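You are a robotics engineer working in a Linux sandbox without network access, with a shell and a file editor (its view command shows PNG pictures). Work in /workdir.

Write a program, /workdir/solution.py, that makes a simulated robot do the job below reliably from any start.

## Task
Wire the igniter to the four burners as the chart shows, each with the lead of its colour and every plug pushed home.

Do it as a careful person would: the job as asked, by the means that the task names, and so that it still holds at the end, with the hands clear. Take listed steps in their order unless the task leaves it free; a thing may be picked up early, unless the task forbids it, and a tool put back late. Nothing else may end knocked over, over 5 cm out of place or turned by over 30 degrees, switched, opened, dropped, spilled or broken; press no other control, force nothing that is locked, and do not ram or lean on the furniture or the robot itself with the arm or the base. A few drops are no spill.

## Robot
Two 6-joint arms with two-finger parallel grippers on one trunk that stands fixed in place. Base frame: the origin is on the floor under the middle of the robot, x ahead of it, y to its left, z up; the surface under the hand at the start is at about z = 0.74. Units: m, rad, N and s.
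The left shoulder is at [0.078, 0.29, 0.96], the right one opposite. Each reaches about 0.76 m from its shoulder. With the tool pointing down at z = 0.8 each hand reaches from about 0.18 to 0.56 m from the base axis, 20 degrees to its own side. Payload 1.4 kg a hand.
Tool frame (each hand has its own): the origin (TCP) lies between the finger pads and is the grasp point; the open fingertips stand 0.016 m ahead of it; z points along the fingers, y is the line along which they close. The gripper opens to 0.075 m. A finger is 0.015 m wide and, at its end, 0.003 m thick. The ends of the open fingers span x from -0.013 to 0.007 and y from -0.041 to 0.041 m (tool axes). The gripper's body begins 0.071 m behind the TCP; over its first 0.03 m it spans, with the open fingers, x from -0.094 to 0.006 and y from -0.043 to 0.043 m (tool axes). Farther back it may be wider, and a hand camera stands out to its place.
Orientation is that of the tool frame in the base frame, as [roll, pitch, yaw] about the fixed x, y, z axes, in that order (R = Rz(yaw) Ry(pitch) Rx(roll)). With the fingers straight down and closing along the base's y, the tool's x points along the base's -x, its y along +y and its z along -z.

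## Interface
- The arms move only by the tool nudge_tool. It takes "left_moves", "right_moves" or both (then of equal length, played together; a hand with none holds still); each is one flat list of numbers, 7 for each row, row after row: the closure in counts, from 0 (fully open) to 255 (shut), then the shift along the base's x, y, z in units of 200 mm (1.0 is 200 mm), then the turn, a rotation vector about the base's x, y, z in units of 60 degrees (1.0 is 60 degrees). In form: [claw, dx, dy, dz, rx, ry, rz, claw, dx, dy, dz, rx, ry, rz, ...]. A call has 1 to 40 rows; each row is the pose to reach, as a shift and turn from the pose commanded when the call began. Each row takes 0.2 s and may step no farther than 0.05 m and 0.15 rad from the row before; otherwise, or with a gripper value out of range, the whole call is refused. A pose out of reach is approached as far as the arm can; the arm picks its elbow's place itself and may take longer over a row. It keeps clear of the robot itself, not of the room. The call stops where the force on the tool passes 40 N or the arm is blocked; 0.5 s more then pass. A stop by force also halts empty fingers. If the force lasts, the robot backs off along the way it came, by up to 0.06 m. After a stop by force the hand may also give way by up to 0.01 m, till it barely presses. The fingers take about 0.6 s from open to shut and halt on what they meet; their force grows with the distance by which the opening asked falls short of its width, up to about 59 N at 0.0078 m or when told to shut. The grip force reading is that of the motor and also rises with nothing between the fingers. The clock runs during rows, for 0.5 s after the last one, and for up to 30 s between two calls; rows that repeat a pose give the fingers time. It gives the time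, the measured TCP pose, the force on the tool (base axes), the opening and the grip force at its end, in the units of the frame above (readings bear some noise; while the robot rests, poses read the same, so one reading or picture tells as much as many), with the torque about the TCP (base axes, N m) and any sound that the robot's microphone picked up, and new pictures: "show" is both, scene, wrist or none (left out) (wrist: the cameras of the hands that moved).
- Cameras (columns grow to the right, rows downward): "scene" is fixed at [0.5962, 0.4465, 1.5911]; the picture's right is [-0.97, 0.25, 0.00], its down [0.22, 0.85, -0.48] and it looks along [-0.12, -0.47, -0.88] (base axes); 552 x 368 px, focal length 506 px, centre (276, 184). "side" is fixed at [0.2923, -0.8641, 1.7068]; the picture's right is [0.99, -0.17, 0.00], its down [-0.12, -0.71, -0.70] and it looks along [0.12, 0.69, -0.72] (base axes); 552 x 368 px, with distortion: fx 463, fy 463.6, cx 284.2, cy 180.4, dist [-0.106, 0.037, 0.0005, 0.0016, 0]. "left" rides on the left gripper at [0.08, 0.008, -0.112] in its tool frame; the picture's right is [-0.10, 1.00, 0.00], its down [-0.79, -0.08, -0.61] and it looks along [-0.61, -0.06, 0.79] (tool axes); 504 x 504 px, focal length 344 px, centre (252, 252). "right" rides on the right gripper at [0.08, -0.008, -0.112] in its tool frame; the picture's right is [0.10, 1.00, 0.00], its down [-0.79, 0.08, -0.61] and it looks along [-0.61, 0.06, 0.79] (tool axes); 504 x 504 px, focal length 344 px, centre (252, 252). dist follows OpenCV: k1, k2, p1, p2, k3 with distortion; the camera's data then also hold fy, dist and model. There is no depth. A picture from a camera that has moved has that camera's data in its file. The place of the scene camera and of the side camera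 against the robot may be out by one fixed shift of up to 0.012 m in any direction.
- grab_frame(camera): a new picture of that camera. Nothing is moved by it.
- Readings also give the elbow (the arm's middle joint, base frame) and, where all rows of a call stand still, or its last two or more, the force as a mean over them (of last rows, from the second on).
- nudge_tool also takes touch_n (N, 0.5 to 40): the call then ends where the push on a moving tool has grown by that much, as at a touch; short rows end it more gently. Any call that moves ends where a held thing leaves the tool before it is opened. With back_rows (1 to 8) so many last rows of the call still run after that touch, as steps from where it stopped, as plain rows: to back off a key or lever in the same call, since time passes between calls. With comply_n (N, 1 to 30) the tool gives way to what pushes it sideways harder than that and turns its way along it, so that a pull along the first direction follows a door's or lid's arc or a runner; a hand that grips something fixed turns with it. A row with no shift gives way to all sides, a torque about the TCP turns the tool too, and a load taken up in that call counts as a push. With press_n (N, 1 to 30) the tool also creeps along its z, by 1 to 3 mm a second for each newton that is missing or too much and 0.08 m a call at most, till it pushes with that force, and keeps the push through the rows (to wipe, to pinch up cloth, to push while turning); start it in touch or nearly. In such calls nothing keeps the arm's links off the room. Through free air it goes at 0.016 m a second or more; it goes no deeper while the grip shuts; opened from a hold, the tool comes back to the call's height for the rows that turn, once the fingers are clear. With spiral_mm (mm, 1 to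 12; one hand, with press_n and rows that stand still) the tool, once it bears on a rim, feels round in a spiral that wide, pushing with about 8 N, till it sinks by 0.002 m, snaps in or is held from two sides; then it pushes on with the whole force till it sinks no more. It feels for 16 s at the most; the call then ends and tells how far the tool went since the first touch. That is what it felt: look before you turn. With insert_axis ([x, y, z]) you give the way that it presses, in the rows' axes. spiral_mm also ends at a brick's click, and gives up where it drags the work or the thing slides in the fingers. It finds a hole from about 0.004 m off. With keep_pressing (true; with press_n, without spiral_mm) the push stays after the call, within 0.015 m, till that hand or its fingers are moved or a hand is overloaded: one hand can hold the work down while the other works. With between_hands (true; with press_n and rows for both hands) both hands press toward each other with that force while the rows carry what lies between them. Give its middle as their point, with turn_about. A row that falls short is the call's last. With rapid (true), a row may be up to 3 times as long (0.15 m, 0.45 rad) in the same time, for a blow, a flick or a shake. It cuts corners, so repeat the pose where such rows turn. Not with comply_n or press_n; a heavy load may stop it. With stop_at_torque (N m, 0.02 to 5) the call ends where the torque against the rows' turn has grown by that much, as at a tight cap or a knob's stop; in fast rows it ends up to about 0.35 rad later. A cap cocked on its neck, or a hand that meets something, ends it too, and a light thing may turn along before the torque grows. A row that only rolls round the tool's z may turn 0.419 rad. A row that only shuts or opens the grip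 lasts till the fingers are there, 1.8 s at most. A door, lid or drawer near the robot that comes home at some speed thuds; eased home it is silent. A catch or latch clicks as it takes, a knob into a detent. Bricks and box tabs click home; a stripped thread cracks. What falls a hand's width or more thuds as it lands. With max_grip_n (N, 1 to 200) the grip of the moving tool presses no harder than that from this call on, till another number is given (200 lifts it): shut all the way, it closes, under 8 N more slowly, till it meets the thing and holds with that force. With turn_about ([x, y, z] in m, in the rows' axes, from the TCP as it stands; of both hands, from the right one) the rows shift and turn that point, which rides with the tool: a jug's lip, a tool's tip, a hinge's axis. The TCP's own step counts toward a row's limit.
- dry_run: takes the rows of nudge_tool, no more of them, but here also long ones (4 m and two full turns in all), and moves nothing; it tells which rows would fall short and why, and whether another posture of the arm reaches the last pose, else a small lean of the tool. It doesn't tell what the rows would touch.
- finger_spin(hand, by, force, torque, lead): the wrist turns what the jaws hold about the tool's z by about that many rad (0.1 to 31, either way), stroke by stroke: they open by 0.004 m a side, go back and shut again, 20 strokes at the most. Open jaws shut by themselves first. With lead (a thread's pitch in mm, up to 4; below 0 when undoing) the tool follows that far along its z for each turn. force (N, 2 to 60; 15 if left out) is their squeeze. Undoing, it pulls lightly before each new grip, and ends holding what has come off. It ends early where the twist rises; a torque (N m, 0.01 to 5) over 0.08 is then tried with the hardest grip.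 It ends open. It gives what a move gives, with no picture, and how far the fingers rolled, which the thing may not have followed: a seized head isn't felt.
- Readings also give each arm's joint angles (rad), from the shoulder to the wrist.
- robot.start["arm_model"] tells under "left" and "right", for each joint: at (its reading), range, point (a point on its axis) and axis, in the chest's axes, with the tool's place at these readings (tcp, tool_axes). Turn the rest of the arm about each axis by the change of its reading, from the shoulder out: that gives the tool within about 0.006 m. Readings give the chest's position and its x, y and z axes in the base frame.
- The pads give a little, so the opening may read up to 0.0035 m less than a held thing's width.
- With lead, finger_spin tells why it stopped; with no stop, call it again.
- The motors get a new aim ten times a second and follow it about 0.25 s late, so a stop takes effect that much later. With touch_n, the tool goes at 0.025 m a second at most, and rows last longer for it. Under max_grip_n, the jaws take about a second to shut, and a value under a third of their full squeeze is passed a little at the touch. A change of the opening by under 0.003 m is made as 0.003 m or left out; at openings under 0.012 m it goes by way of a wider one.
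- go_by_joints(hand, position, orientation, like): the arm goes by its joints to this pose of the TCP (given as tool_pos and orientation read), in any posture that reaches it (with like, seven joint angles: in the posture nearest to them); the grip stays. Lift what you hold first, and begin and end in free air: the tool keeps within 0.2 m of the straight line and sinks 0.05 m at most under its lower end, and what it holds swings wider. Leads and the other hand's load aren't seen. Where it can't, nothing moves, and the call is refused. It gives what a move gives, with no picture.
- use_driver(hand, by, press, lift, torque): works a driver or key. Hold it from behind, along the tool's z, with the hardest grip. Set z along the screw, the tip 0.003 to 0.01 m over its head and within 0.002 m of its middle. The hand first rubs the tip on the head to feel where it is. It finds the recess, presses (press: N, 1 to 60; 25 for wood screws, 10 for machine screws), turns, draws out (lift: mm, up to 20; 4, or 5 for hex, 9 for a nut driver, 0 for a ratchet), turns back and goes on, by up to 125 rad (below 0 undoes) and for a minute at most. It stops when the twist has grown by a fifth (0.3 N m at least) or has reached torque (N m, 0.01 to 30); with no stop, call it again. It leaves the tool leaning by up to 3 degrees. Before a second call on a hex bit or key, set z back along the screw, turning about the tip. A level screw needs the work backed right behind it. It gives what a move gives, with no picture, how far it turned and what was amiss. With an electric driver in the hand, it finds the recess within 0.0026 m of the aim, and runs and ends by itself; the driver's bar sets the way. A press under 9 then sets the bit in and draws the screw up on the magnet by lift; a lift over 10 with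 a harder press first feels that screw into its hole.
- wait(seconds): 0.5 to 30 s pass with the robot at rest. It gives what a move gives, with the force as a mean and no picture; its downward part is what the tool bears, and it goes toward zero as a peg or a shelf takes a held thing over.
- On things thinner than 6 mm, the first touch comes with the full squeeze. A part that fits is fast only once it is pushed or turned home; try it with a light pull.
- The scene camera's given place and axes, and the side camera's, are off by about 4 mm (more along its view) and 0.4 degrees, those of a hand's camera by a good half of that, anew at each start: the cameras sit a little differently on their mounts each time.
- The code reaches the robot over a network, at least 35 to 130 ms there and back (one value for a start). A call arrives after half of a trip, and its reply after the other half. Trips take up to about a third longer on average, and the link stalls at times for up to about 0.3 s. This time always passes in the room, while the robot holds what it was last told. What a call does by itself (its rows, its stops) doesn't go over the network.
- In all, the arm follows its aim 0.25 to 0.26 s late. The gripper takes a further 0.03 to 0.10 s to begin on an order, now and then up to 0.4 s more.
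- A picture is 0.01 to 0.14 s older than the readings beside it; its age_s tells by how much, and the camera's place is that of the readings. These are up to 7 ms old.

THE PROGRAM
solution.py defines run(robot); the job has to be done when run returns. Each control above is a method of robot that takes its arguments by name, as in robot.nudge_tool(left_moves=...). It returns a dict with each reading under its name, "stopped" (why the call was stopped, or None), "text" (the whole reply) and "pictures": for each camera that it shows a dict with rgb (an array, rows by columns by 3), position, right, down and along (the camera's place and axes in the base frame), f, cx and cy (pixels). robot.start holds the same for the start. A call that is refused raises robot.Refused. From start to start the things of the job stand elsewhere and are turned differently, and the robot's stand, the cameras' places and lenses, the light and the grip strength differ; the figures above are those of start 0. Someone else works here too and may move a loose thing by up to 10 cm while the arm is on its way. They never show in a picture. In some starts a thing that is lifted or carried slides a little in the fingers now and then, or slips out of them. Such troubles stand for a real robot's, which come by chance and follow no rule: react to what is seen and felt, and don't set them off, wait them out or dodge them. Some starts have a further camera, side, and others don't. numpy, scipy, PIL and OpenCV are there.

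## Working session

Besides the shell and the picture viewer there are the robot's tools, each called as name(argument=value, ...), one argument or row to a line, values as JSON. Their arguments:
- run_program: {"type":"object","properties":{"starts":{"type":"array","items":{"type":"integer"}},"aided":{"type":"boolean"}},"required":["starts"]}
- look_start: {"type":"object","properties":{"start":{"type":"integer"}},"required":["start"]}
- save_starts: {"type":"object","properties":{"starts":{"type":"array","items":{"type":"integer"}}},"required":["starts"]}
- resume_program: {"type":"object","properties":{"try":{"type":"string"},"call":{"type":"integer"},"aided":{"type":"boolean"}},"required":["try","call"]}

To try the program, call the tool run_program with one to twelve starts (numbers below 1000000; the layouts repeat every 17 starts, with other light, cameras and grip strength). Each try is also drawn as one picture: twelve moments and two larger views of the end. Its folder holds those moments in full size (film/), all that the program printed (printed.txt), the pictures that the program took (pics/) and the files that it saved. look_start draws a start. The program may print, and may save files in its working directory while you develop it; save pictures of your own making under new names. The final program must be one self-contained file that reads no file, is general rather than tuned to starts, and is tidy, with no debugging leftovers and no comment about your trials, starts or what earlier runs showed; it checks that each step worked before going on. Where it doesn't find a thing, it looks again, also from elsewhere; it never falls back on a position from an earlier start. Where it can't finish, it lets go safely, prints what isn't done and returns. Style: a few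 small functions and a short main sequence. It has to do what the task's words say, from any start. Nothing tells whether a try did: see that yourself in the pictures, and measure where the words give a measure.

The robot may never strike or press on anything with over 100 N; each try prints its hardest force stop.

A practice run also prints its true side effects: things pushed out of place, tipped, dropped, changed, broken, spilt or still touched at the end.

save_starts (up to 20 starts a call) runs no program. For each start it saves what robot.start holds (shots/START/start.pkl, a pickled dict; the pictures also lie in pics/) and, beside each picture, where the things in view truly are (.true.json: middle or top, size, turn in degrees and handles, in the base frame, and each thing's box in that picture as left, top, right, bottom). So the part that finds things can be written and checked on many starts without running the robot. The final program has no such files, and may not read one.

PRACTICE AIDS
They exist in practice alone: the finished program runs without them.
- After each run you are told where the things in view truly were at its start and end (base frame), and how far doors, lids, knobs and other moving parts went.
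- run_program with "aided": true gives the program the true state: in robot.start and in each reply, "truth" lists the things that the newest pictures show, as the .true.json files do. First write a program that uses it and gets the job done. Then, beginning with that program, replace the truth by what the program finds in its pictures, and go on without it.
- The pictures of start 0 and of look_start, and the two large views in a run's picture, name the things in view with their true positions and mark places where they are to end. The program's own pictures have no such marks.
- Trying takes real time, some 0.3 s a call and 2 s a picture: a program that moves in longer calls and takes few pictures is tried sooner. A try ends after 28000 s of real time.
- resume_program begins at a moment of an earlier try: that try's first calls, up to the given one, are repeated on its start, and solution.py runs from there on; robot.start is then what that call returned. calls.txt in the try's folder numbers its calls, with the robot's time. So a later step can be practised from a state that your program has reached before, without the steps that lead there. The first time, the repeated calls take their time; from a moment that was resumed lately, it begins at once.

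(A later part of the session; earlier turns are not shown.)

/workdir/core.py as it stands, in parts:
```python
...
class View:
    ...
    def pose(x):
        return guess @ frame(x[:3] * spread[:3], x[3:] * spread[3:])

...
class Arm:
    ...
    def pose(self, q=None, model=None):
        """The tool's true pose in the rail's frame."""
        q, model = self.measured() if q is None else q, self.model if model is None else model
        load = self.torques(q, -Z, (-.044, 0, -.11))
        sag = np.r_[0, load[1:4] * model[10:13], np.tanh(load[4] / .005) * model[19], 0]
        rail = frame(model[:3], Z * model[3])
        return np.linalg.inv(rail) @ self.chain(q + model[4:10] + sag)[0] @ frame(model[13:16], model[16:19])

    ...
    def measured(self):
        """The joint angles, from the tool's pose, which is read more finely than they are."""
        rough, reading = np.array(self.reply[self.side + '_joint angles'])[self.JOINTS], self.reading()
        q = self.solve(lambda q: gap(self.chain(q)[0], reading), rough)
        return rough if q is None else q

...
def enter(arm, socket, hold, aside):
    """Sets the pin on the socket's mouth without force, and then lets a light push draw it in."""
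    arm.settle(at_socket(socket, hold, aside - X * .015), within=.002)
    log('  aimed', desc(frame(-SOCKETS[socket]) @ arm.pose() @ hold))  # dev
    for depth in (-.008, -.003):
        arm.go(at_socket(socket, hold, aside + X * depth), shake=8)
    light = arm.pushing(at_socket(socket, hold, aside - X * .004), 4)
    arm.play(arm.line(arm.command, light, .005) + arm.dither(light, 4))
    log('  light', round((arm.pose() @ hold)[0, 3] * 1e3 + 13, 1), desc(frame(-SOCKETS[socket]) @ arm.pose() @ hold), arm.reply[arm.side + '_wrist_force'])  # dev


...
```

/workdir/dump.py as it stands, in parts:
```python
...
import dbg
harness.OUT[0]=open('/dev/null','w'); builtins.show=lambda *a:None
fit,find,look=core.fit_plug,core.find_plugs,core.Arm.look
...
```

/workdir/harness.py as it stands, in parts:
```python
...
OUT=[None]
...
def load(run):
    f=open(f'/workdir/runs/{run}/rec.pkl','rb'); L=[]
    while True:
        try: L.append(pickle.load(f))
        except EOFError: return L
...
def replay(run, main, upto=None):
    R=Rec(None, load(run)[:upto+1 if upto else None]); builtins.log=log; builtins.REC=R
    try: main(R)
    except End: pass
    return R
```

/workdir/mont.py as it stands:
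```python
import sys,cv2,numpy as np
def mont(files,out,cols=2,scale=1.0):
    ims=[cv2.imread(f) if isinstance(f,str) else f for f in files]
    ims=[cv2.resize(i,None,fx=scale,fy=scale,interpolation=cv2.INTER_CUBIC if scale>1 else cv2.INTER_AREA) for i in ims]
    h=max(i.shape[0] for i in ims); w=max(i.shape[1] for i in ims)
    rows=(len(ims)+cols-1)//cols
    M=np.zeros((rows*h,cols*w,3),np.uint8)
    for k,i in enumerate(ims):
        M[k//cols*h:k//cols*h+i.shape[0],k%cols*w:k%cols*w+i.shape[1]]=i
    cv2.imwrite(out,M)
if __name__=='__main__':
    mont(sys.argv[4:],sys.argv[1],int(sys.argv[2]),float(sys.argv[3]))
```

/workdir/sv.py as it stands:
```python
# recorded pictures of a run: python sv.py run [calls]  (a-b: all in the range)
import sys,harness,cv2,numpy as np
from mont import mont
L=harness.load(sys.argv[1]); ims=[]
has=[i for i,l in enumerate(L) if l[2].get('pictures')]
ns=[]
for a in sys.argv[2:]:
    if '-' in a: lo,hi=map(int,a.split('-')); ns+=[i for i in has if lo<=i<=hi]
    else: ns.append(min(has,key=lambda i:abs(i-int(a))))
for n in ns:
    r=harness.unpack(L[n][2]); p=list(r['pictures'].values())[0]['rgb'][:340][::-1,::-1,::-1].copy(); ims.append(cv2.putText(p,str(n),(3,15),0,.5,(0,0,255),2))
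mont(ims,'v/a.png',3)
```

View /workdir/v/b.png

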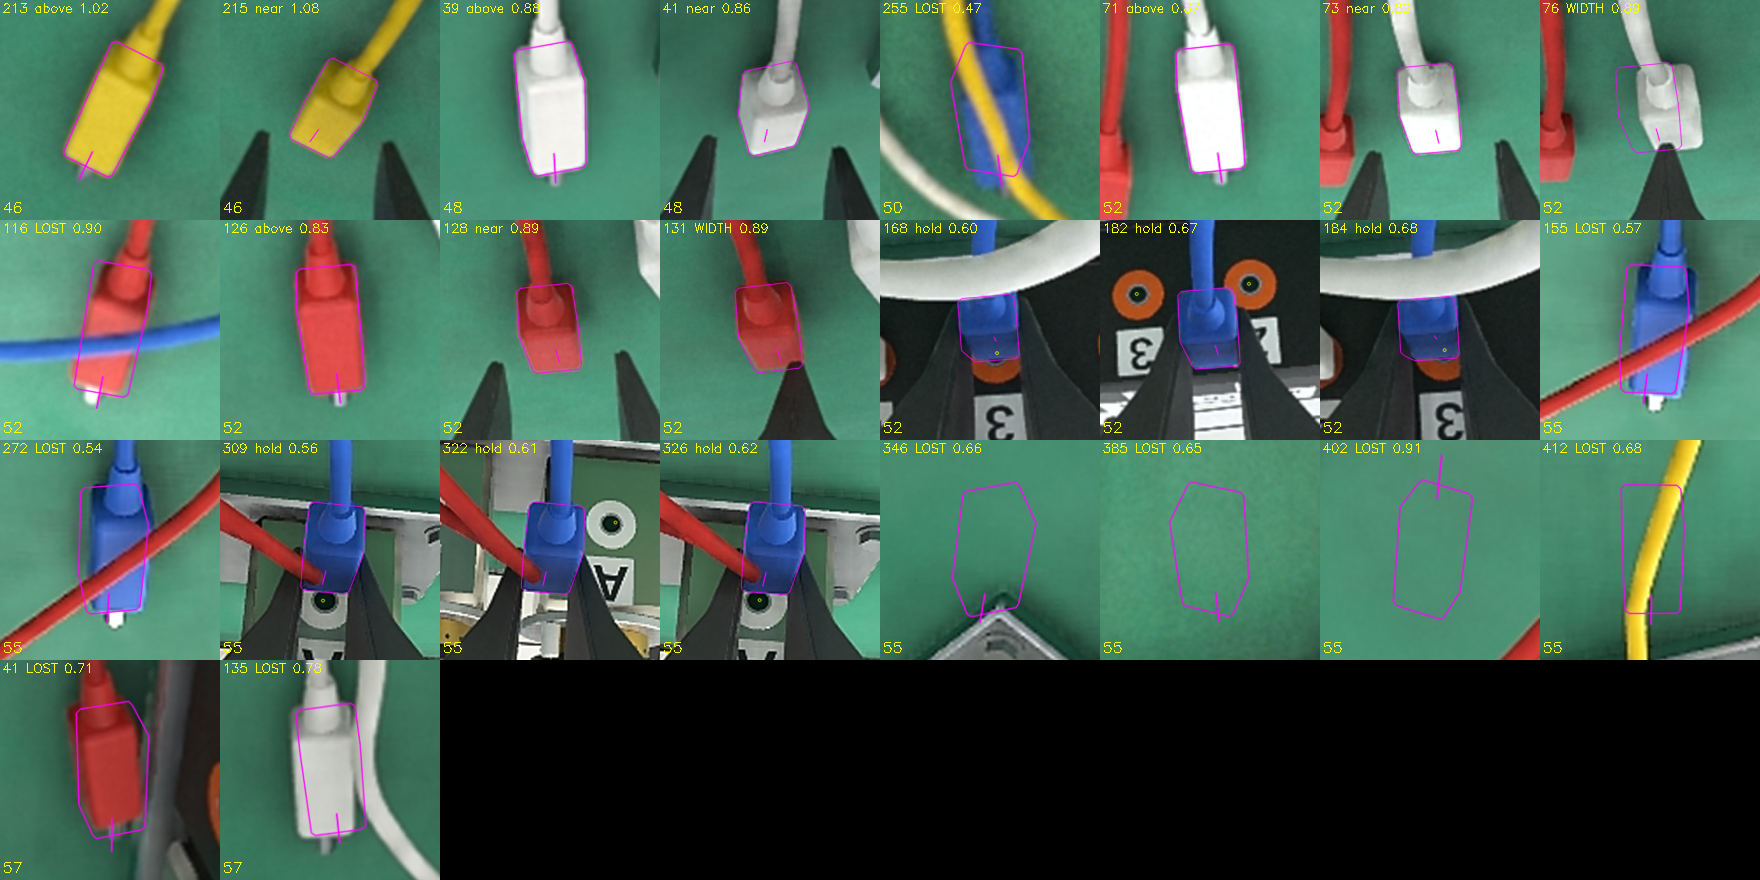

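View /workdir/v/a.png

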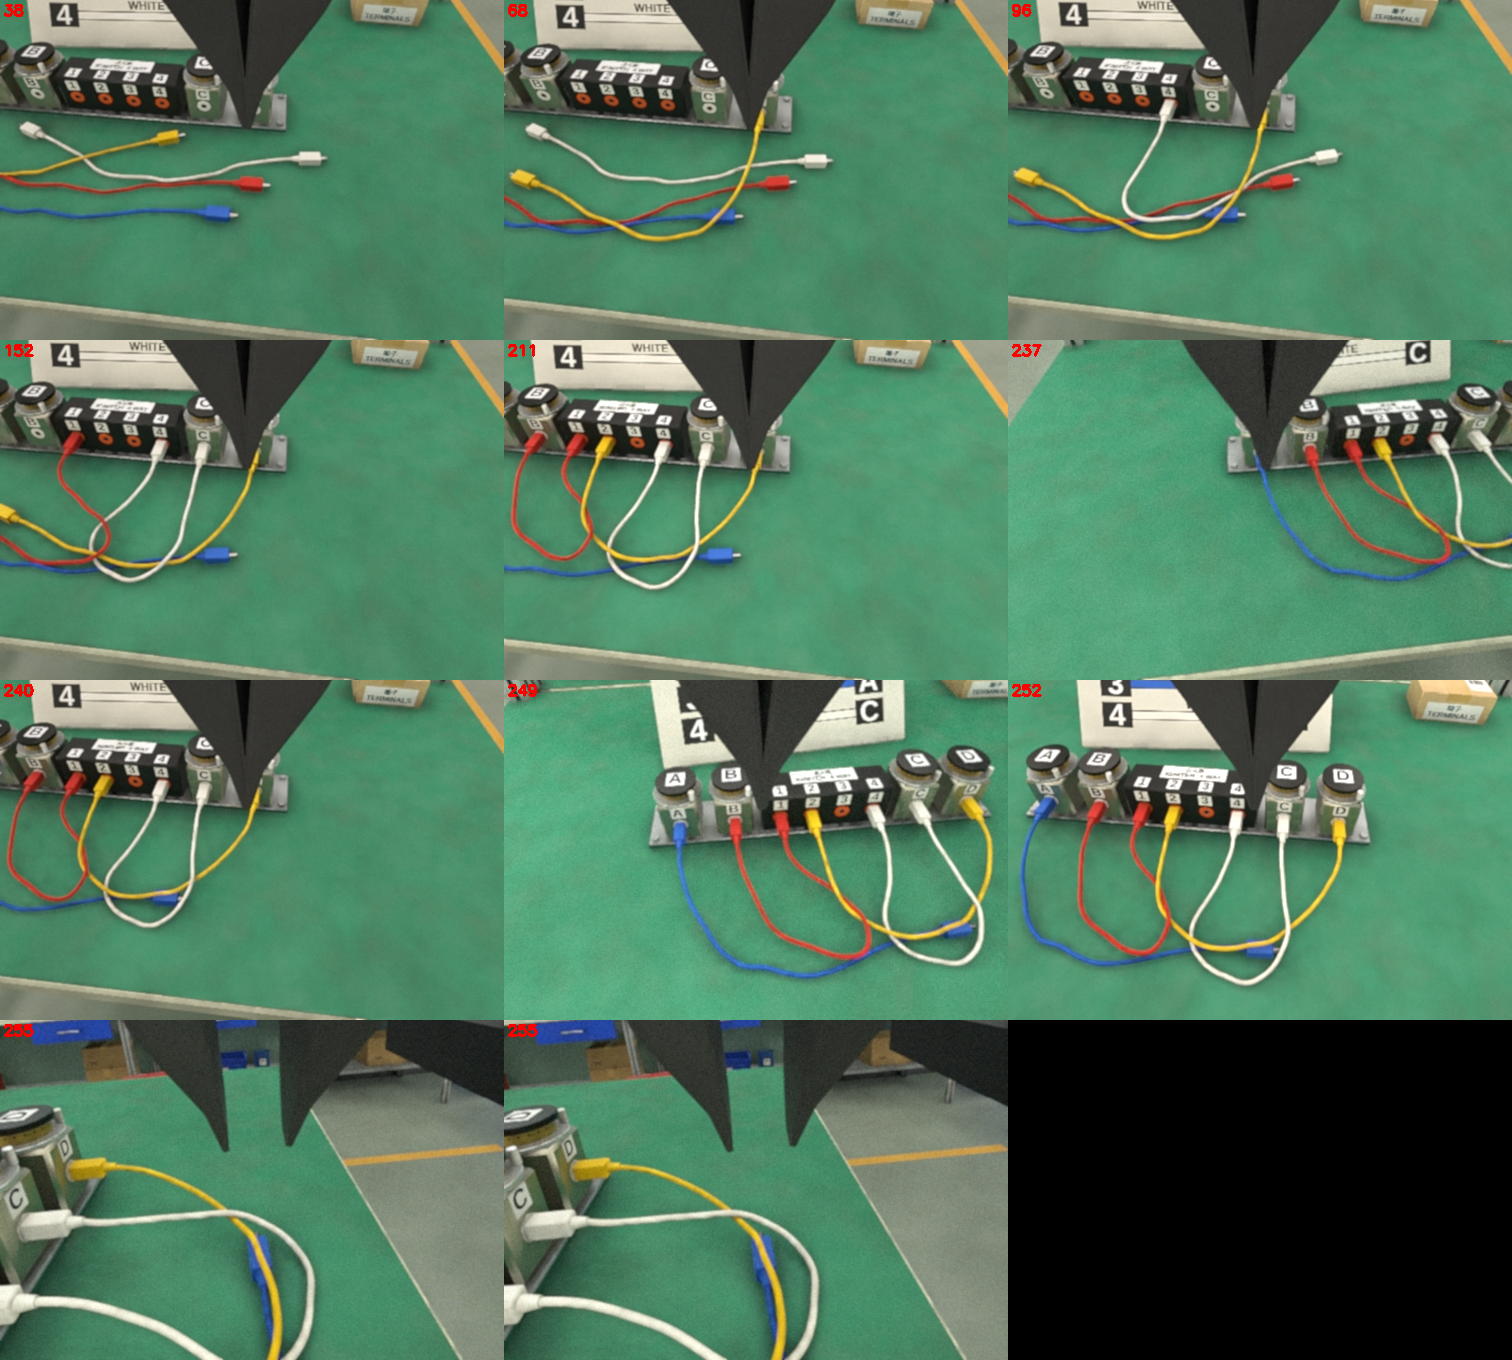

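```bash
cd /workdir && sed -n 26,40p runs/022_start48/log.txt | cut -c1-200; echo; grep -v calibrate runs/022_start52/log.txt | cut -c1-180 | sed -n '5,95p'; grep -v calibrate runs/022_start52/log.txt | cut -c1-180 | tail -62
```

```text
  calibrate [1, 2, 3, 4, 5, 6] before 0.2 rms 0.15
[ 0.4801 -0.1073  0.7711 -0.0064  0.0008 -0.0056  0.0074 -0.0074  0.0361 -0.0389  0.0405 -0.0248  0.0168 -0.0002  0.0002 -0.0019  0.0026  0.0025 -0.0006  0.0021]
chart 27 0 left {2: 'red', 1: 'red', 3: 'yellow', 7: 'yellow', 4: 'blue', 0: 'blue', 5: 'white', 6: 'white'} 0.89439243
survey 37 b(-186,-31,-134) 1.10 b(-41,336,77) 0.88 r(-133,279,92) 0.85 r(-100,-111,-89) 0.79 w(-30,-235,-88) 0.77 w(-61,159,92) 0.75 y(-161,191,85) 0.84 y(-207,-201,-96) 0.79 
JOB right white (-30.1,-235.4,-29.0|y-88 p1 r-0) (41, 18, 0) 6
  above (-30.9,-236.9,-28.6|y-85 p0 r-1) 0.88 (41, 18, 0)
  near (-31.3,-238.8,-29.2|y-86 p0 r-1) 0.86
  [42] t=106.2 stopped in row 5 (right hand): the force on the tool passed its limit at 40 N (the readings are from after the stop); the commanded pose is now the measured one
SETBACK stopped in row 5 (right hand): the force on the tool passed its limit at 40 N (the readings are from after the stop); the commanded pose is now the measured one
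survey 51 b(-186,-32,-134) 1.05 b(-41,335,77) 0.84 r(-133,280,92) 0.85 r(-100,-110,-89) 0.84 w(-30,-235,-80) 0.87 w(-61,158,92) 0.83 y(-207,-201,-95) 0.78 y(-162,191,86) 0.80 
JOB left blue (-41.5,335.3,-30.3|y77 p-2 r-3) (41, 0, 0) 0
  above (-45.1,336.6,-31.3|y78 p-2 r-2) 0.83 (41, 0, 0)
  near (-45.3,338.3,-30.1|y80 p-2 r-3) 0.5
  off [ 0.7 -0.7  0.2 -9.7  1.6  6.5]
  width 0.0118

chart 27 0 left {2: 'red', 1: 'red', 3: 'yellow', 7: 'yellow', 4: 'blue', 0: 'blue', 5: 'white', 6: 'white'} 0.9121928
survey 39 b(-79,278,78) 0.77 b(-140,-112,-100) 0.65 r(-80,197,88) 0.75 r(-94,-197,-89) 0.70 w(-54,-147,-91) 0.82 w(-39,247,89) 0.82 y(-196,-172,-90) 0.88 y(-200,222,90) 0.86 
JOB left white (-39.1,246.9,-29.2|y89 p0 r-0) (41, -10, -12) 5
  above (-38.8,247.7,-28.6|y88 p0 r-1) 0.75 (41, -10, -12)
  near (-38.4,249.7,-29.6|y88 p0 r2) 0.83
  off [-0.4 -0.1  1.   3.1 -2.8 -0.7]
  width 0.0118
  hold 49 (0.0,-0.3,-0.0|y0 p-2 r0) 0.56 w 0.0118 [([474, -29, 815], -90.0, 92), ([458, -165, 746], 16.0, 90)]
  resync [-0.1  0.9 -2.8  4.5 -1.3 -2.8]
  resync [-1.2 -1.   1.9  0.5  3.   0. ]
  hold 53 (-0.1,-0.2,0.8|y0 p2 r0) 0.81 w 0.0118 [([494, -58, 776], -90.0, 94), ([458, -165, 746], 16.0, 90)]
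  aimed (-27.5,0.9,0.8|y0 p-0 r-0)
  light -2.1 (-15.1,1.8,-0.3|y1 p-0 r0) [-4.7, 0.6, -0.8]
  [58] t=149.3 heard: snap
  hard 20 2.3 snap [-1.5, 1.4, -1.1]
  pull -0.1 None [3.5, 0.5, -1.8]
survey 69 b(-80,277,78) 0.80 b(-139,-110,-95) 0.66 r(-80,195,88) 0.77 r(-94,-197,-90) 0.75 w(-71,-166,-74) 0.81 y(-197,-172,-90) 0.90 y(-200,221,90) 0.84 
JOB left white (-71.3,-165.8,-29.4|y-74 p0 r-2) (41, 0, 0) 6
  above (-70.8,-167.5,-30.8|y-73 p1 r-0) 0.87 (41, 0, 0)
  near (-71.0,-168.4,-30.4|y-73 p1 r-1) 0.89
  off [  6.3  -4.3  10.9 -26.7 -13.8   4.5]
  width 0.0
SETBACK the fingers did not close on the plug alone
survey 86 b(-80,277,78) 0.81 b(-140,-111,-101) 0.69 r(-80,196,88) 0.77 r(-94,-196,-91) 0.74 w(-65,-167,-73) 0.78 y(-197,-172,-90) 0.90 y(-200,221,90) 0.81 
JOB left blue (-80.0,277.4,-30.8|y78 p-3 r-1) (41, 0, 0) 0
  above (-80.3,280.7,-30.8|y79 p-2 r-2) 0.72 (41, 0, 0)
  near (-80.1,283.1,-29.5|y82 p2 r-0) 0.8
  off [ 1.2 -0.4  0.7  0.3 -1.1  3.9]
  width 0.0118
  hold 96 (-0.8,-0.5,-0.3|y0 p1 r0) 0.64 w 0.0118 [([472, 216, 817], -89.0, 91), ([384, -85, 747], -174.0, 90)]
  hold 98 (-1.8,-0.3,-0.1|y0 p2 r1) 0.63 w 0.0117 [([492, 186, 777], -90.0, 90), ([384, -85, 746], -168.0, 90)]
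  aimed (-27.7,-0.5,-0.7|y0 p-0 r-0)
  light -1.7 (-14.7,1.0,0.0|y1 p0 r-0) [-4.9, 0.9, 0.0]
  [103] t=273.1 heard: snap
  hard 20 3.5 snap [2.7, 0.6, -0.2]
  pull 2.6 None [6.4, -0.1, -2.8]
survey 114 b(-146,-85,-74) 0.75 r(-80,196,88) 0.90 r(-94,-197,-90) 0.75 w(-65,-167,-72) 0.78 y(-196,-172,-89) 0.88 y(-200,222,90) 0.86 
JOB right red (-79.9,195.5,-28.2|y88 p6 r-6) (41, -10, 0) 1
SETBACK the plug is no longer there
survey 124 b(-146,-85,-74) 0.77 r(-80,196,87) 0.76 r(-94,-197,-90) 0.67 w(-65,-167,-72) 0.81 y(-196,-172,-90) 0.87 y(-200,222,90) 0.87 
JOB left red (-93.5,-196.7,-29.6|y-90 p0 r3) (41, 0, 0) 2
  above (-93.3,-202.7,-30.4|y-90 p1 r1) 0.83 (41, 0, 0)
  near (-95.2,-202.1,-30.4|y-89 p1 r-1) 0.89
  off [  6.   -4.5  11.3 -27.5 -12.1   6.1]
  width 0.0
SETBACK the fingers did not close on the plug alone
survey 141 b(-146,-84,-75) 0.81 r(-80,195,79) 0.86 r(-94,-197,-90) 0.77 w(-65,-167,-72) 0.73 y(-197,-172,-90) 0.88 y(-200,222,90) 0.83 
JOB left blue (-146.1,-84.3,-29.5|y-75 p1 r5) (41, 0, 0) 4
  above (-146.5,-87.7,-30.6|y-75 p0 r-0) 0.84 (41, 0, 0)
  near (-146.4,-88.5,-28.9|y-75 p0 r-1) 0.85
  off [ 0.1 -0.1 -0.8 -1.7  8.3  0.4]
  width 0.0118
  hold 151 (-0.4,-0.3,1.1|y-0 p1 r0) 0.58 w 0.0118 [([517, 186, 776], -90.0, 91), ([474, 9, 816], -90.0, 91)]
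  hold 153 (1.0,-0.5,2.8|y-0 p-8 r0) 0.63 w 0.0118 [([517, 186, 776], -90.0, 91), ([495, -19, 777], -90.0, 90)]
  aimed (-27.5,0.2,-0.1|y0 p-0 r-0)
  light -1.4 (-14.4,1.6,-0.8|y1 p0 r-0) [-4.4, 0.3, 0.1]
  hard 20 -1.4 None [-1.6, 0.4, 1.0]
  pull -4.2 None [2.4, -0.8, -0.4]
  hard 24 -1.9 None [-2.1, 0.9, 1.4]
  pull -3.8 None [2.4, 0.3, -0.1]
  hard 28 -1.1 None [-1.8, 1.0, 2.1]
  pull -3.6 None [4.3, -1.9, 0.2]
  hold 166 (0.1,-0.3,0.9|y-0 p1 r1) 0.59 w 0.0118 [([517, 186, 776], -90.0, 91), ([476, -47, 815], -90.0, 91)]
  hold 168 (1.4,-0.6,2.7|y-0 p-9 r-0) 0.6 w 0.0118 [([517, 186, 776], -90.0, 91), ([494, -18, 777], -90.0, 90)]
  resync [ 0.   1.5 -1.3 -1.2  2.9 -0.8]
  aimed (-27.5,-1.2,-1.9|y0 p0 r0)
  light -1.3 (-14.3,1.4,-1.1|y0 p0 r0) [-3.6, 1.0, 0.2]
  hard 20 -1.8 None [-1.5, 1.0, 0.1]
  pull -4.0 None [2.5, -1.3, -0.1]
  hard 24 -0.6 None [3.2, -2.9, -1.8]
  pull -3.9 None [2.5, 0.6, 0.2]
  hard 28 -1.8 None [-2.6, 2.1, 1.6]
  pull -3.2 None [3.5, -0.2, -0.1]
  hold 182 (-0.7,-0.2,1.1|y0 p1 r0) 0.67 w 0.0118 [([517, 186, 776], -90.0, 91), ([472, 9, 809], -90.0, 90)]
  hold 184 (0.9,-0.5,3.1|y0 p-10 r1) 0.68 w 0.0118 [([517, 186, 776], -90.0, 91), ([495, -21, 777], -90.0, 90)]
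  aimed (-28.1,0.1,2.3|y0 p-0 r0)
  light -2.3 (-15.3,1.5,-0.9|y0 p-0 r0) [-3.3, 0.1, -0.7]
  hard 20 -2.0 None [0.5, -1.6, 1.5]
  pull -19.3 None [0.7, 0.0, -1.8]
SETBACK the plug does not go home
survey 202 b(-162,-114,-86) 0.77 r(-81,195,87) 0.84 r(-94,-197,-89) 0.70 w(-65,-167,-73) 0.72 y(-197,-172,-90) 0.90 y(-201,221,90) 0.86 
JOB left blue (-162.3,-113.8,-28.9|y-86 p1 r5) (41, 0, 0) 4
  above (-163.6,-116.1,-29.3|y-87 p-1 r-2) 0.76 (41, 0, 0)
  near (-162.5,-116.5,-28.4|y-86 p-1 r-2) 0.88
  off [ 1.4 -1.6  3.1 -6.2  2.   2.6]
  width 0.0117
  hold 212 (-2.5,0.0,-3.3|y1 p1 r1) 0.69 w 0.0117 [([517, 186, 776], -90.0, 91), ([470, 6, 812], -91.0, 92)]
  hold 214 (-2.8,-0.1,-3.5|y1 p3 r1) 0.71 w 0.0117 [([517, 186, 776], -90.0, 91), ([495, -20, 776], -91.0, 90)]
  aimed (-27.4,0.3,0.6|y0 p0 r0)
  light -3.4 (-16.4,2.2,0.4|y0 p0 r0) [-2.7, -0.2, 0.2]
  [219] t=599.6 heard: snap
  above (-79.3,200.2,-32.2|y83 p-2 r-1) 0.63 (41, 0, -12)
  near (-79.6,201.1,-30.6|y83 p1 r1) 0.53
  off [  3.3   1.    6.9   8.6 -16.   -4.3]
  width 0.0117
  hold 296 (-2.3,0.9,-8.8|y-1 p-2 r1) 0.62 w 0.0117 [([470, 93, 809], -90.0, 89), ([429, -202, 749], -176.0, 90)]
  resync [ -1.2  -2.6  -3.9 -10.5   6.3  -0.5]
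  hold 299 (-3.0,0.7,-8.5|y-1 p-3 r1) 0.7 w 0.0117 [([492, 116, 776], -90.0, 91), ([437, -201, 746], -174.0, 90)]
  resync [ 0.2  1.5  2.6  4.8 -5.1  1.1]
  aimed (-28.1,-0.6,1.0|y0 p-0 r-0)
  light -1.5 (-14.5,-1.1,-0.9|y-0 p0 r0) [-4.0, 0.5, 0.4]
  [305] t=841.3 heard: snap
  hard 20 3.8 snap [1.0, 0.6, -1.4]
  pull 0.6 None [3.5, -1.0, -2.1]
survey 316 r(-91,-202,-79) 0.75 MISSING
JOB left red (-90.5,-201.6,-30.4|y-79 p-5 r4) (41, 10, 0) 2
  above (-92.1,-205.8,-31.0|y-84 p-1 r-1) 0.56 (41, 10, 0)
  near (-92.4,-204.6,-32.0|y-82 p-10 r-1) 0.64
  off [ 1.5 -1.5  4.9 -9.7 -2.7  3.7]
  width 0.0118
  hold 326 (-2.1,-0.4,0.9|y0 p8 r0) 0.61 w 0.0118 [([516, 118, 777], -89.0, 88), ([470, 86, 816], -91.0, 99)]
  hold 328 (-2.8,-0.2,1.0|y1 p9 r0) 0.62 w 0.0118 [([516, 118, 777], -89.0, 88), ([493, 60, 777], -90.0, 90)]
  aimed (-27.6,-0.9,1.2|y0 p0 r-0)
  light -2.1 (-15.1,1.5,0.4|y1 p0 r0) [-0.7, -2.4, -0.3]
  hard 20 1.3 None [2.3, -1.4, -0.2]
  pull -1.4 None [0.7, 1.6, -1.0]
  hard 24 1.0 None [1.0, -0.7, 1.5]
  pull -1.5 None [6.2, -1.8, -2.4]
  [337] t=934.6 stopped in row 20 (left hand): the arm was blocked (hand on something outside); the commanded pose is now the measured one
  hard 28 1.6 None [-1.2, 0.2, -4.4]
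  pull -1.3 None [3.0, -0.8, -1.6]
  hold 341 (-2.5,-0.0,0.9|y1 p8 r0) 0.53 w 0.0118 [([516, 118, 777], -90.0, 88), ([478, 35, 814], -89.0, 100)]
  resync [  9.    3.2   3.2  10.9 -45.4  17.5]
  hold 344 (-2.6,-0.1,1.1|y1 p8 r0) 0.59 w 0.0118 [([516, 118, 776], -90.0, 89), ([493, 60, 778], -91.0, 90)]
  aimed (-27.9,1.0,-0.9|y-0 p0 r-0)
  light -2.4 (-15.4,2.0,-0.5|y0 p1 r0) [-4.0, -0.8, 0.0]
  [349] t=964.9 heard: snap
  hard 20 2.5 snap [1.8, -0.7, -2.2]
  pull -0.2 None [4.7, -1.2, -1.4]
survey 360  MISSING
survey 366  MISSING
survey 372 w(-43,-184,-49) 0.91 
JOB right white (-43.1,-184.1,-32.6|y-49 p-2 r1) (41, 0, 12) 6
  above (-43.6,-183.8,-32.0|y-50 p2 r-2) 0.88 (41, 0, 12)
  near (-43.5,-183.0,-30.0|y-51 p1 r-1) 1.01
  off [ 1.1  5.   3.2  0.7 -5.1  5.9]
  width 0.0118
  hold 382 (2.4,-0.2,-0.3|y0 p-1 r1) 0.32 w 0.0118 [([517, -60, 776], -90.0, 90), ([485, -145, 814], -44.0, 91)]
  hold 384 (2.7,-0.2,-0.3|y0 p-1 r1) 0.51 w 0.0118 [([517, -60, 776], -90.0, 90), ([500, -117, 774], -37.0, 92)]
  aimed (-27.1,1.3,0.2|y-0 p0 r-0)
  light -10.1 (-23.1,0.0,-6.7|y0 p-2 r-1) [-4.5, 0.2, -0.9]
  hard 20 -10.6 None [-1.6, -0.1, 1.5]
  pull -24.4 None [-1.1, -0.6, -0.4]
  hold 393 (1.9,-0.2,-0.1|y0 p-2 r0) 0.41 w 0.0118 [([517, -60, 776], -90.0, 90), ([485, -91, 803], -53.0, 91)]
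  hold 395 (2.5,-0.2,-0.2|y-0 p-0 r0) 0.43 w 0.0118 [([517, -60, 776], -90.0, 90), ([502, -117, 774], -19.0, 93)]
  resync [ 1.8  0.7  1.  -3.3 -3.1 -1.8]
  resync [-1.6  1.4 -0.8  1.9  2.9  1.6]
  aimed (-27.2,-0.7,-2.0|y-0 p0 r0)
  light -7.2 (-20.2,-2.1,0.3|y0 p-0 r-1) [-6.0, -0.9, 1.7]
  [402] t=1095.8 heard: snap
  hard 20 -3.0 snap [-3.3, -1.4, -1.4]
  pull -4.4 None [1.5, 0.4, 1.8]
END calls 413 t 1118.0 real 1614 cpu 181
```

```bash
cd /workdir && export OMP_NUM_THREADS=1 && python sv.py 022_start52 68-76 124-131 166-170
```

```text
(no output)
```

View /workdir/v/a.png

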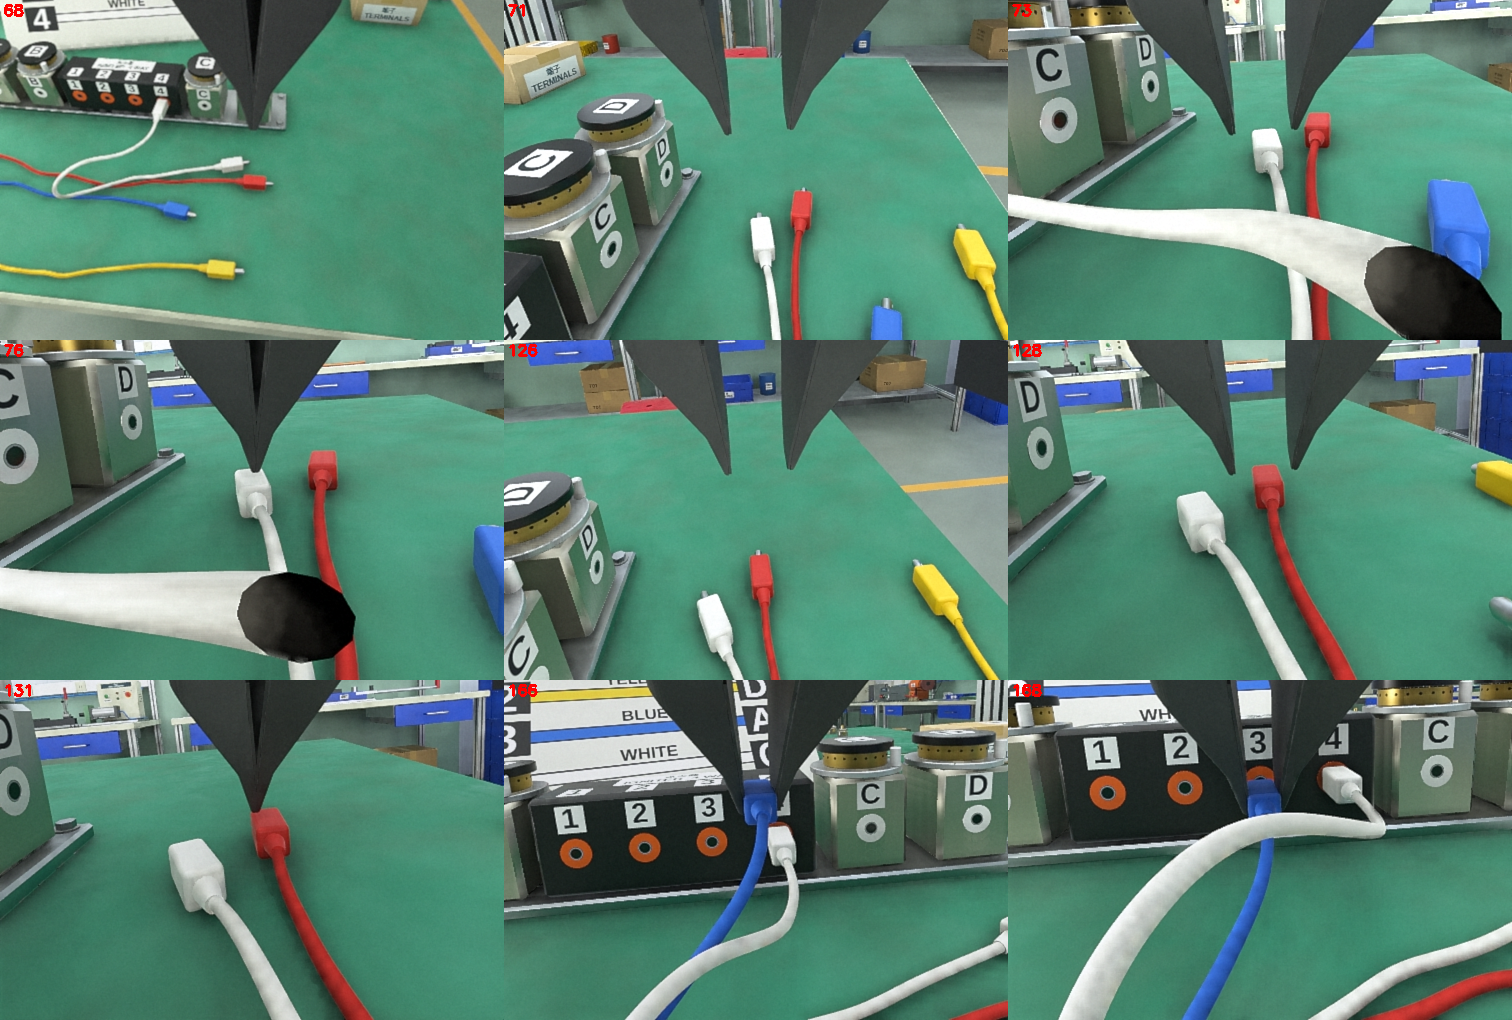

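```bash
cd /workdir && export OMP_NUM_THREADS=1 && cat > t15.py <<'E'
# joint deviations at each grasp (replay)
import sys,builtins,importlib,numpy as np,harness,dbg,core
run=sys.argv[1]; upto=int(sys.argv[2])
harness.OUT[0]=open('/dev/null','w')
builtins.show=lambda *a:None
old=core.Arm.grip
def grip(arm,opening):
    if opening==0:
        d=arm.measured()-arm.command
        print(REC.n,arm.side,'q',arm.command.round(2),'dq',(d*1e3).round(1),'tau',(d*arm.STIFFNESS).round(2),arm.reply[arm.side+'_wrist_force'],'cam',(arm.pose()@arm.mount)[:3,3].round(3))
    old(arm,opening)
core.Arm.grip=grip
harness.replay(run,core.run,upto)
E
python t15.py 022_start52 330; python - <<'E'
import harness
L=harness.load('022_start52')
print(L[74][2]['text']); print(L[129][2]['text'])
L=harness.load('022_start48')
print(L[41][2]['text']);print(L[42][2]['text'])
E
```

```text
44 left q [0.33 0.73 1.82 0.42 2.32 1.76] dq [ 1.9 -3.8  3.7 -0.9  3.9  1.2] tau [ 0.16 -0.3   0.3  -0.01  0.04  0.01] [-0.2, 0.6, 0.2] cam [-0.092  0.112  0.014]
74 left q [ 0.82  1.09  1.16  0.16  1.3  -0.26] dq [ -4.9  -9.9 -11.6  -9.   -6.7   5.1] tau [-0.39 -0.79 -0.93 -0.09 -0.07  0.05] [-0.6, 0.4, 2.7] cam [-0.101 -0.03   0.022]
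white plug: the fingers did not close on the plug alone
91 left q [0.27 0.74 1.8  0.65 2.3  1.83] dq [ 0.3  2.6 -8.8  8.8  0.1  5.5] tau [ 0.02  0.21 -0.71  0.08  0.    0.06] [-1.9, 1.2, 1.0] cam [-0.108  0.139  0.016]
red plug: the plug is no longer there
129 left q [ 0.86  1.22  0.88  0.39  1.15 -0.48] dq [ -4.6 -10.  -12.2  -9.6  -6.6   6.9] tau [-0.37 -0.8  -0.98 -0.09 -0.07  0.07] [-2.1, 1.3, 0.9] cam [-0.084 -0.06   0.022]
red plug: the fingers did not close on the plug alone
146 left q [ 0.82  0.75  1.86 -0.18  1.28 -0.29] dq [-2.6  4.4 -5.4  4.7 -7.1  2.8] tau [-0.21  0.35 -0.44  0.04 -0.07  0.03] [-1.0, 1.5, 0.7] cam [-0.176  0.055  0.015]
blue plug: the plug does not go home
207 left q [ 0.86  0.8   1.72 -0.03  1.2  -0.43] dq [-1.7 -3.  -7.2  5.2 -4.2  4.2] tau [-0.13 -0.24 -0.58  0.05 -0.04  0.04] [-0.4, -0.4, -0.3] cam [-0.163  0.027  0.022]
235 left q [ 0.99  0.87  1.59 -0.01  1.23 -0.36] dq [-3.  -1.3 -1.5  2.1 -2.7  3.3] tau [-0.24 -0.11 -0.12  0.02 -0.03  0.03] [1.3, 1.2, -0.6] cam [-0.19  -0.028  0.018]
263 right q [ 1.08  1.09  1.18  0.14  1.43 -0.13] dq [-0.9 -3.4  9.8 -7.   2.8 -3.6] tau [-0.08 -0.27  0.78 -0.07  0.03 -0.04] [0.2, 0.7, -0.8] cam [-0.232  0.11   0.015]
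291 right q [ 0.85  1.2   0.96  0.28  1.3  -0.29] dq [ -0.9 -13.7   6.4  -9.4   7.3  -1.6] tau [-0.07 -1.1   0.51 -0.09  0.07 -0.02] [-0.1, 0.1, 0.8] cam [-0.119  0.062  0.019]
321 left q [ 0.95  1.27  0.76  0.5   1.48 -0.42] dq [-1.2 -6.8 -2.4 -0.7 -1.6  4. ] tau [-0.1  -0.54 -0.2  -0.01 -0.02  0.04] [0.5, 0.4, -0.2] cam [-0.113 -0.072  0.041]
t: 194.9
left_tool_pos: [0.4548, -0.1716, 0.7793]
left_orientation: [-3.114, 0.794, 1.969]
left_wrist_force: [-0.6, 0.4, 2.7]
left_torque: [0.05, 0.04, 0.03]
left_gripper_width: 0.024
left_finger_force: 0.0
left_joint angles: [0.817, 1.079, 0.0, 1.154, 0.154, 1.293, -0.257]
left_elbow: [0.2329, 0.1161, 1.0849]
right_tool_pos: [0.2733, -0.378, 1.0079]
right_orientation: [-3.111, 0.089, -3.138]
right_wrist_force: [-1.1, 0.6, 0.0]
right_torque: [-0.01, 0.02, 0.02]
right_gripper_width: 0.0
right_finger_force: 37.0
right_joint angles: [-0.291, -0.094, 0.0, 1.792, 1.349, 1.574, -0.295]
right_elbow: [0.056, -0.2991, 1.2232]
left joints allow a turn about the tool's z of: [1.745, -2.269]
chest position: [-0.0001, 0.0001, 0.9601]
chest axes: [[1.0, 0.0, 0.0], [0.0, 1.0, 0.0], [0.0, 0.0, 1.0]]
t: 354.0
left_tool_pos: [0.4332, -0.2047, 0.779]
left_orientation: [-3.14, 0.78, 1.665]
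left_wrist_force: [-2.1, 1.3, 0.9]
left_torque: [-0.01, 0.02, 0.0]
left_gripper_width: 0.024
left_finger_force: 0.1
left_joint angles: [0.853, 1.21, 0.0, 0.869, 0.387, 1.145, -0.473]
left_elbow: [0.2351, 0.0991, 1.0529]
right_tool_pos: [0.2692, -0.3787, 1.0084]
right_orientation: [-3.11, 0.094, -3.136]
right_wrist_force: [0.4, 1.2, 0.7]
right_torque: [0.01, -0.01, -0.01]
right_gripper_width: 0.0
right_finger_force: 40.8
right_joint angles: [-0.3, -0.112, 0.0, 1.806, 1.347, 1.573, -0.304]
right_elbow: [0.051, -0.2971, 1.222]
left joints allow a turn about the tool's z of: [1.571, -2.618]
chest position: [-0.0001, 0.0001, 0.9601]
chest axes: [[1.0, 0.0, 0.0], [0.0, 1.0, 0.0], [0.0, 0.0, 1.0]]
t: 104.4
left_tool_pos: [0.2697, 0.3786, 1.007]
left_orientation: [3.112, 0.081, -3.138]
left_wrist_force: [0.4, -0.2, -0.7]
left_mean force: [-0.23, -0.38, -0.29]
left_torque: [0.01, 0.02, -0.02]
left_gripper_width: 0.0
left_finger_force: 41.0
left_joint angles: [-0.297, -0.098, 0.0, 1.799, 1.354, 1.576, -0.293]
left_elbow: [0.0549, 0.2978, 1.223]
right_tool_pos: [0.438, -0.3134, 0.7712]
right_orientation: [2.716, 0.628, 1.353]
right_wrist_force: [0.3, 0.0, 0.0]
right_mean force: [0.78, 0.54, -0.65]
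right_torque: [-0.02, -0.01, -0.01]
right_gripper_width: 0.024
right_finger_force: 0.1
right_joint angles: [0.164, 0.522, 0.0, 2.187, 0.187, 2.279, 1.723]
right_elbow: [0.2099, -0.2749, 1.189]
right joints allow a turn about the tool's z of: [0.175, -4.014]
chest position: [0.0, 0.0001, 0.9598]
chest axes: [[1.0, 0.0, 0.0], [0.0, 1.0, 0.0], [0.0, 0.0, 1.0]]
t: 106.2
left_tool_pos: [0.2696, 0.3786, 1.007]
left_orientation: [3.11, 0.078, -3.14]
left_wrist_force: [0.5, -0.2, -0.7]
left_torque: [0.0, -0.03, 0.06]
left_gripper_width: 0.0
left_finger_force: 41.9
left_joint angles: [-0.297, -0.098, 0.0, 1.799, 1.354, 1.578, -0.293]
left_elbow: [0.0549, 0.2978, 1.223]
right_tool_pos: [0.4431, -0.3275, 0.7567]
right_orientation: [2.714, 0.632, 1.342]
right_wrist_force: [0.1, -0.2, 1.2]
right_torque: [-0.02, 0.02, -0.05]
right_gripper_width: 0.024
right_finger_force: 0.1
right_joint angles: [0.122, 0.578, 0.0, 2.183, 0.11, 2.274, 1.679]
right_elbow: [0.2231, -0.28, 1.1808]
right joints allow a turn about the tool's z of: [0.349, -3.84]
chest position: [0.0, 0.0001, 0.9598]
chest axes: [[1.0, 0.0, 0.0], [0.0, 1.0, 0.0], [0.0, 0.0, 1.0]]
stops so far: 1, the hardest at 40 N
stopped in row 5 (right hand): the force on the tool passed its limit at 40 N (the readings are from after the stop); the commanded pose is now the measured one
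```

```bash
cd /workdir && grep -E "stopped in" runs/0{1,2}*/log.txt | cut -c1-170; grep -h "  off " runs/02[02]*/log.txt | tr -d '[]' | awk '{print $4}' | sort -n | awk '{a[NR]=$1} END {for(i=0;i<=20;i++) printf "%s ", a[int(1+(NR-1)*i/20)]; print NR}'; cat t3.py
```

```text
runs/013_start0/log.txt:  [49] t=96.9 heard: snap | stopped in row 15 (left hand): the arm was blocked; the commanded pose is now the measured one
runs/014_start0/log.txt:  [63] t=161.4 heard: snap | stopped in row 11 (left hand): the arm was blocked; the commanded pose is now the measured one
runs/019_start0/log.txt:  [73] t=187.3 stopped in row 15 (right hand): the arm was blocked; the commanded pose is now the measured one
runs/019_start0/log.txt:  [79] t=202.5 stopped in row 12 (right hand): the arm was blocked; the commanded pose is now the measured one
runs/019_start9/log.txt:  [100] t=249.4 stopped in row 15 (right hand): the arm was blocked; the commanded pose is now the measured one
runs/019_start9/log.txt:  [106] t=264.8 stopped in row 13 (right hand): the arm was blocked; the commanded pose is now the measured one
runs/019_start9/log.txt:  [112] t=280.8 stopped in row 14 (right hand): the arm was blocked; the commanded pose is now the measured one
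runs/022_start48/log.txt:  [42] t=106.2 stopped in row 5 (right hand): the force on the tool passed its limit at 40 N (the readings are from after the stop); the commande
runs/022_start48/log.txt:SETBACK stopped in row 5 (right hand): the force on the tool passed its limit at 40 N (the readings are from after the stop); the commanded pose 
runs/022_start52/log.txt:  [337] t=934.6 stopped in row 20 (left hand): the arm was blocked (hand on something outside); the commanded pose is now the measured one
runs/022_start55/log.txt:  [297] t=772.0 stopped in row 11 (right hand): the force on the tool passed its limit at 126 N (the readings are from after the stop); the comma
-2. -1. -0.7 -0.6 -0.4 -0.1 0.2 0.3 0.5 0.6 0.8 0.9 1.1 1.2 1.4 1.7 2. 2.3 2.8 3.5 11.3 205
from dbg import *
from core import *
import time,sys
class REC: n=0
builtins.REC=REC
W={0:'blue',1:'red',2:'red',3:'yellow',4:'blue',5:'white',6:'white',7:'yellow'}
for n in map(int,sys.argv[1:]):
    arms=cached(n); t=time.time(); views=[a.all[-1] for a in arms]
    plugs=loose_plugs(views,list(W.values()),RAIL)
    plugged=set(); s=''
    while plugs:
        sc=Scene(obstacles(plugged),plugs,[]); j=plan(arms,{k:c for k,c in W.items() if k not in plugged},sc)
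        if not j: s+=' STUCK '+str([desc(p.pose) for p in plugs]); break
        plugs=[p for p in plugs if p is not j.plug]
        s+=f' {j.arm.side[0].upper()}{j.plug.colour[0]}{j.socket}'+('' if j.style==PLUGGING[0] else str(j.style).replace(' ',''))
        if j.socket is None:
            sp=clear_spot(j.arm,j.plug.pose,usual_hold(j.style),sc,views); plugs.append(j.plug._replace(pose=sp)); s+=desc(j.plug.pose)+'>'+desc(sp)
        else: plugged.add(j.socket)
    print(n,round(time.time()-t),s,flush=True)
```

```bash
cd /workdir && export OMP_NUM_THREADS=1 && cat > t16.py <<'E'
# history of plugged plugs' x in truth
import sys,harness,numpy as np
for run in sys.argv[1:]:
    L=harness.load(run); hist={}
    last=[l[2] for l in L if l[2].get('truth')]
    for n,l in enumerate(L):
        if not l[2].get('pictures'): continue
        for t in l[2].get('truth') or []:
            if t['name'].endswith('plug') and abs(t['centre'][2]-.776)<.002 and t['centre'][0]>.455:
                k=(t['name'][0],round(t['centre'][1]*100)); h=hist.setdefault(k,[])
                v=round(t['centre'][0]*1e3)
                if not h or h[-1][1]!=v: h.append((n,v))
    print(run,{k:v for k,v in hist.items() if v[-1][1]%50 not in (16,17,18)})
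E
python t16.py $(cd runs; ls -d 022*); grep -A22 "JOB.*blue.* 0$" runs/022_start57/log.txt | grep -v calib | cut -c1-170; grep -A14 "JOB.*blue.* 0$" runs/022_start51/log.txt | grep -v calib | cut -c1-170
```

```text
022_start46 {}
022_start47 {}
022_start48 {}
022_start49 {('b', 9): [(242, 515)]}
022_start50 {}
022_start51 {('b', 19): [(224, 464)]}
022_start52 {}
022_start53 {('y', -8): [(279, 491)]}
022_start54 {}
022_start55 {}
022_start56 {('w', -17): [(122, 465)]}
022_start57 {('b', 14): [(179, 464)], ('y', -3): [(207, 465)]}
JOB right blue (-133.2,133.3,-29.3|y88 p1 r-5) (41, 0, 0) 0
  above (-134.4,144.4,-30.5|y87 p-0 r4) 0.52 (41, 0, 0)
  near (-134.8,144.6,-30.1|y86 p4 r0) 0.61
  off [ 1.1  0.6  1.9  4.6 -5.4 -3.2]
  width 0.0118
  hold 153 (-4.0,0.5,0.2|y-1 p1 r-0) 0.78 w 0.0118 [([417, 106, 814], -89.0, 91), ([316, -195, 746], -177.0, 90)]
  resync [-1.1 -0.7 -2.2 -6.5 -0.3  0.5]
  hold 156 (-4.2,0.6,0.2|y-1 p2 r-1) 0.59 w 0.0118 [([441, 135, 779], -89.0, 90), ([314, -181, 746], -180.0, 90)]
  aimed (-27.8,-0.6,-0.2|y-0 p0 r0)
  light -1.0 (-14.0,-0.2,2.0|y-0 p0 r1) [-4.8, -0.5, -0.4]
  hard 20 -2.2 None [2.0, 4.6, -0.2]
  pull -23.8 None [-1.0, -0.9, 0.1]
  hold 165 (-3.6,0.5,0.0|y-1 p1 r-1) 0.77 w 0.0118 [([418, 164, 816], -90.0, 91), ([310, -148, 746], -179.0, 90)]
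  hold 167 (-4.8,0.6,0.2|y-1 p3 r-1) 0.62 w 0.0118 [([441, 135, 779], -89.0, 90), ([310, -148, 746], -177.0, 90)]
  aimed (-27.5,0.1,-0.9|y0 p-0 r0)
  light -0.2 (-13.2,-1.7,-1.4|y-0 p0 r0) [-3.4, -0.6, -0.7]
  hard 20 3.0 None [3.5, 3.8, -0.1]
  pull -0.6 None [2.2, -4.3, -0.1]
survey 183 b(-169,-96,-87) 0.69 w(-87,-119,-61) 0.77 y(-211,-125,-95) 0.76 y(-167,265,86) 0.74 
JOB right yellow (-167.2,265.2,-28.8|y86 p3 r-3) (41, 0, 0) 3
  above (-168.6,272.5,-31.4|y83 p1 r-1) 0.89 (41, 0, 0)
JOB left blue (-147.0,288.9,-29.8|y77 p-2 r-5) (41, 0, 0) 0
  above (-146.8,296.8,-32.8|y77 p-1 r-0) 0.78 (41, 0, 0)
  near (-146.8,297.5,-29.0|y78 p3 r1) 0.85
  off [ 3.2 -2.4  0.8 -0.9 -7.7 -5. ]
  width 0.0122
  hold 209 (-1.7,-0.3,1.1|y1 p0 r1) 0.75 w 0.0118 [([422, 214, 815], -90.0, 91), ([283, -81, 748], 175.0, 89)]
  hold 211 (-1.7,-0.3,1.1|y1 p0 r1) 0.75 w 0.0118 [([442, 186, 777], -91.0, 91), ([285, -82, 747], 175.0, 88)]
  resync [ 2.   0.1  0.3 -3.  -2.6 -0.3]
  aimed (-29.0,-1.4,0.5|y0 p-0 r-0)
  light -1.8 (-14.8,1.1,-0.5|y1 p1 r0) [-2.6, 0.8, -1.6]
  hard 20 2.5 None [3.7, -0.8, -3.3]
  pull 0.6 None [6.1, 0.5, -2.2]
survey 228 b(-193,-79,-94) 0.67 y(-210,79,104) 0.80 
JOB left blue (-192.9,-79.0,-30.5|y-94 p-2 r-3) (41, 0, 0) 4
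```

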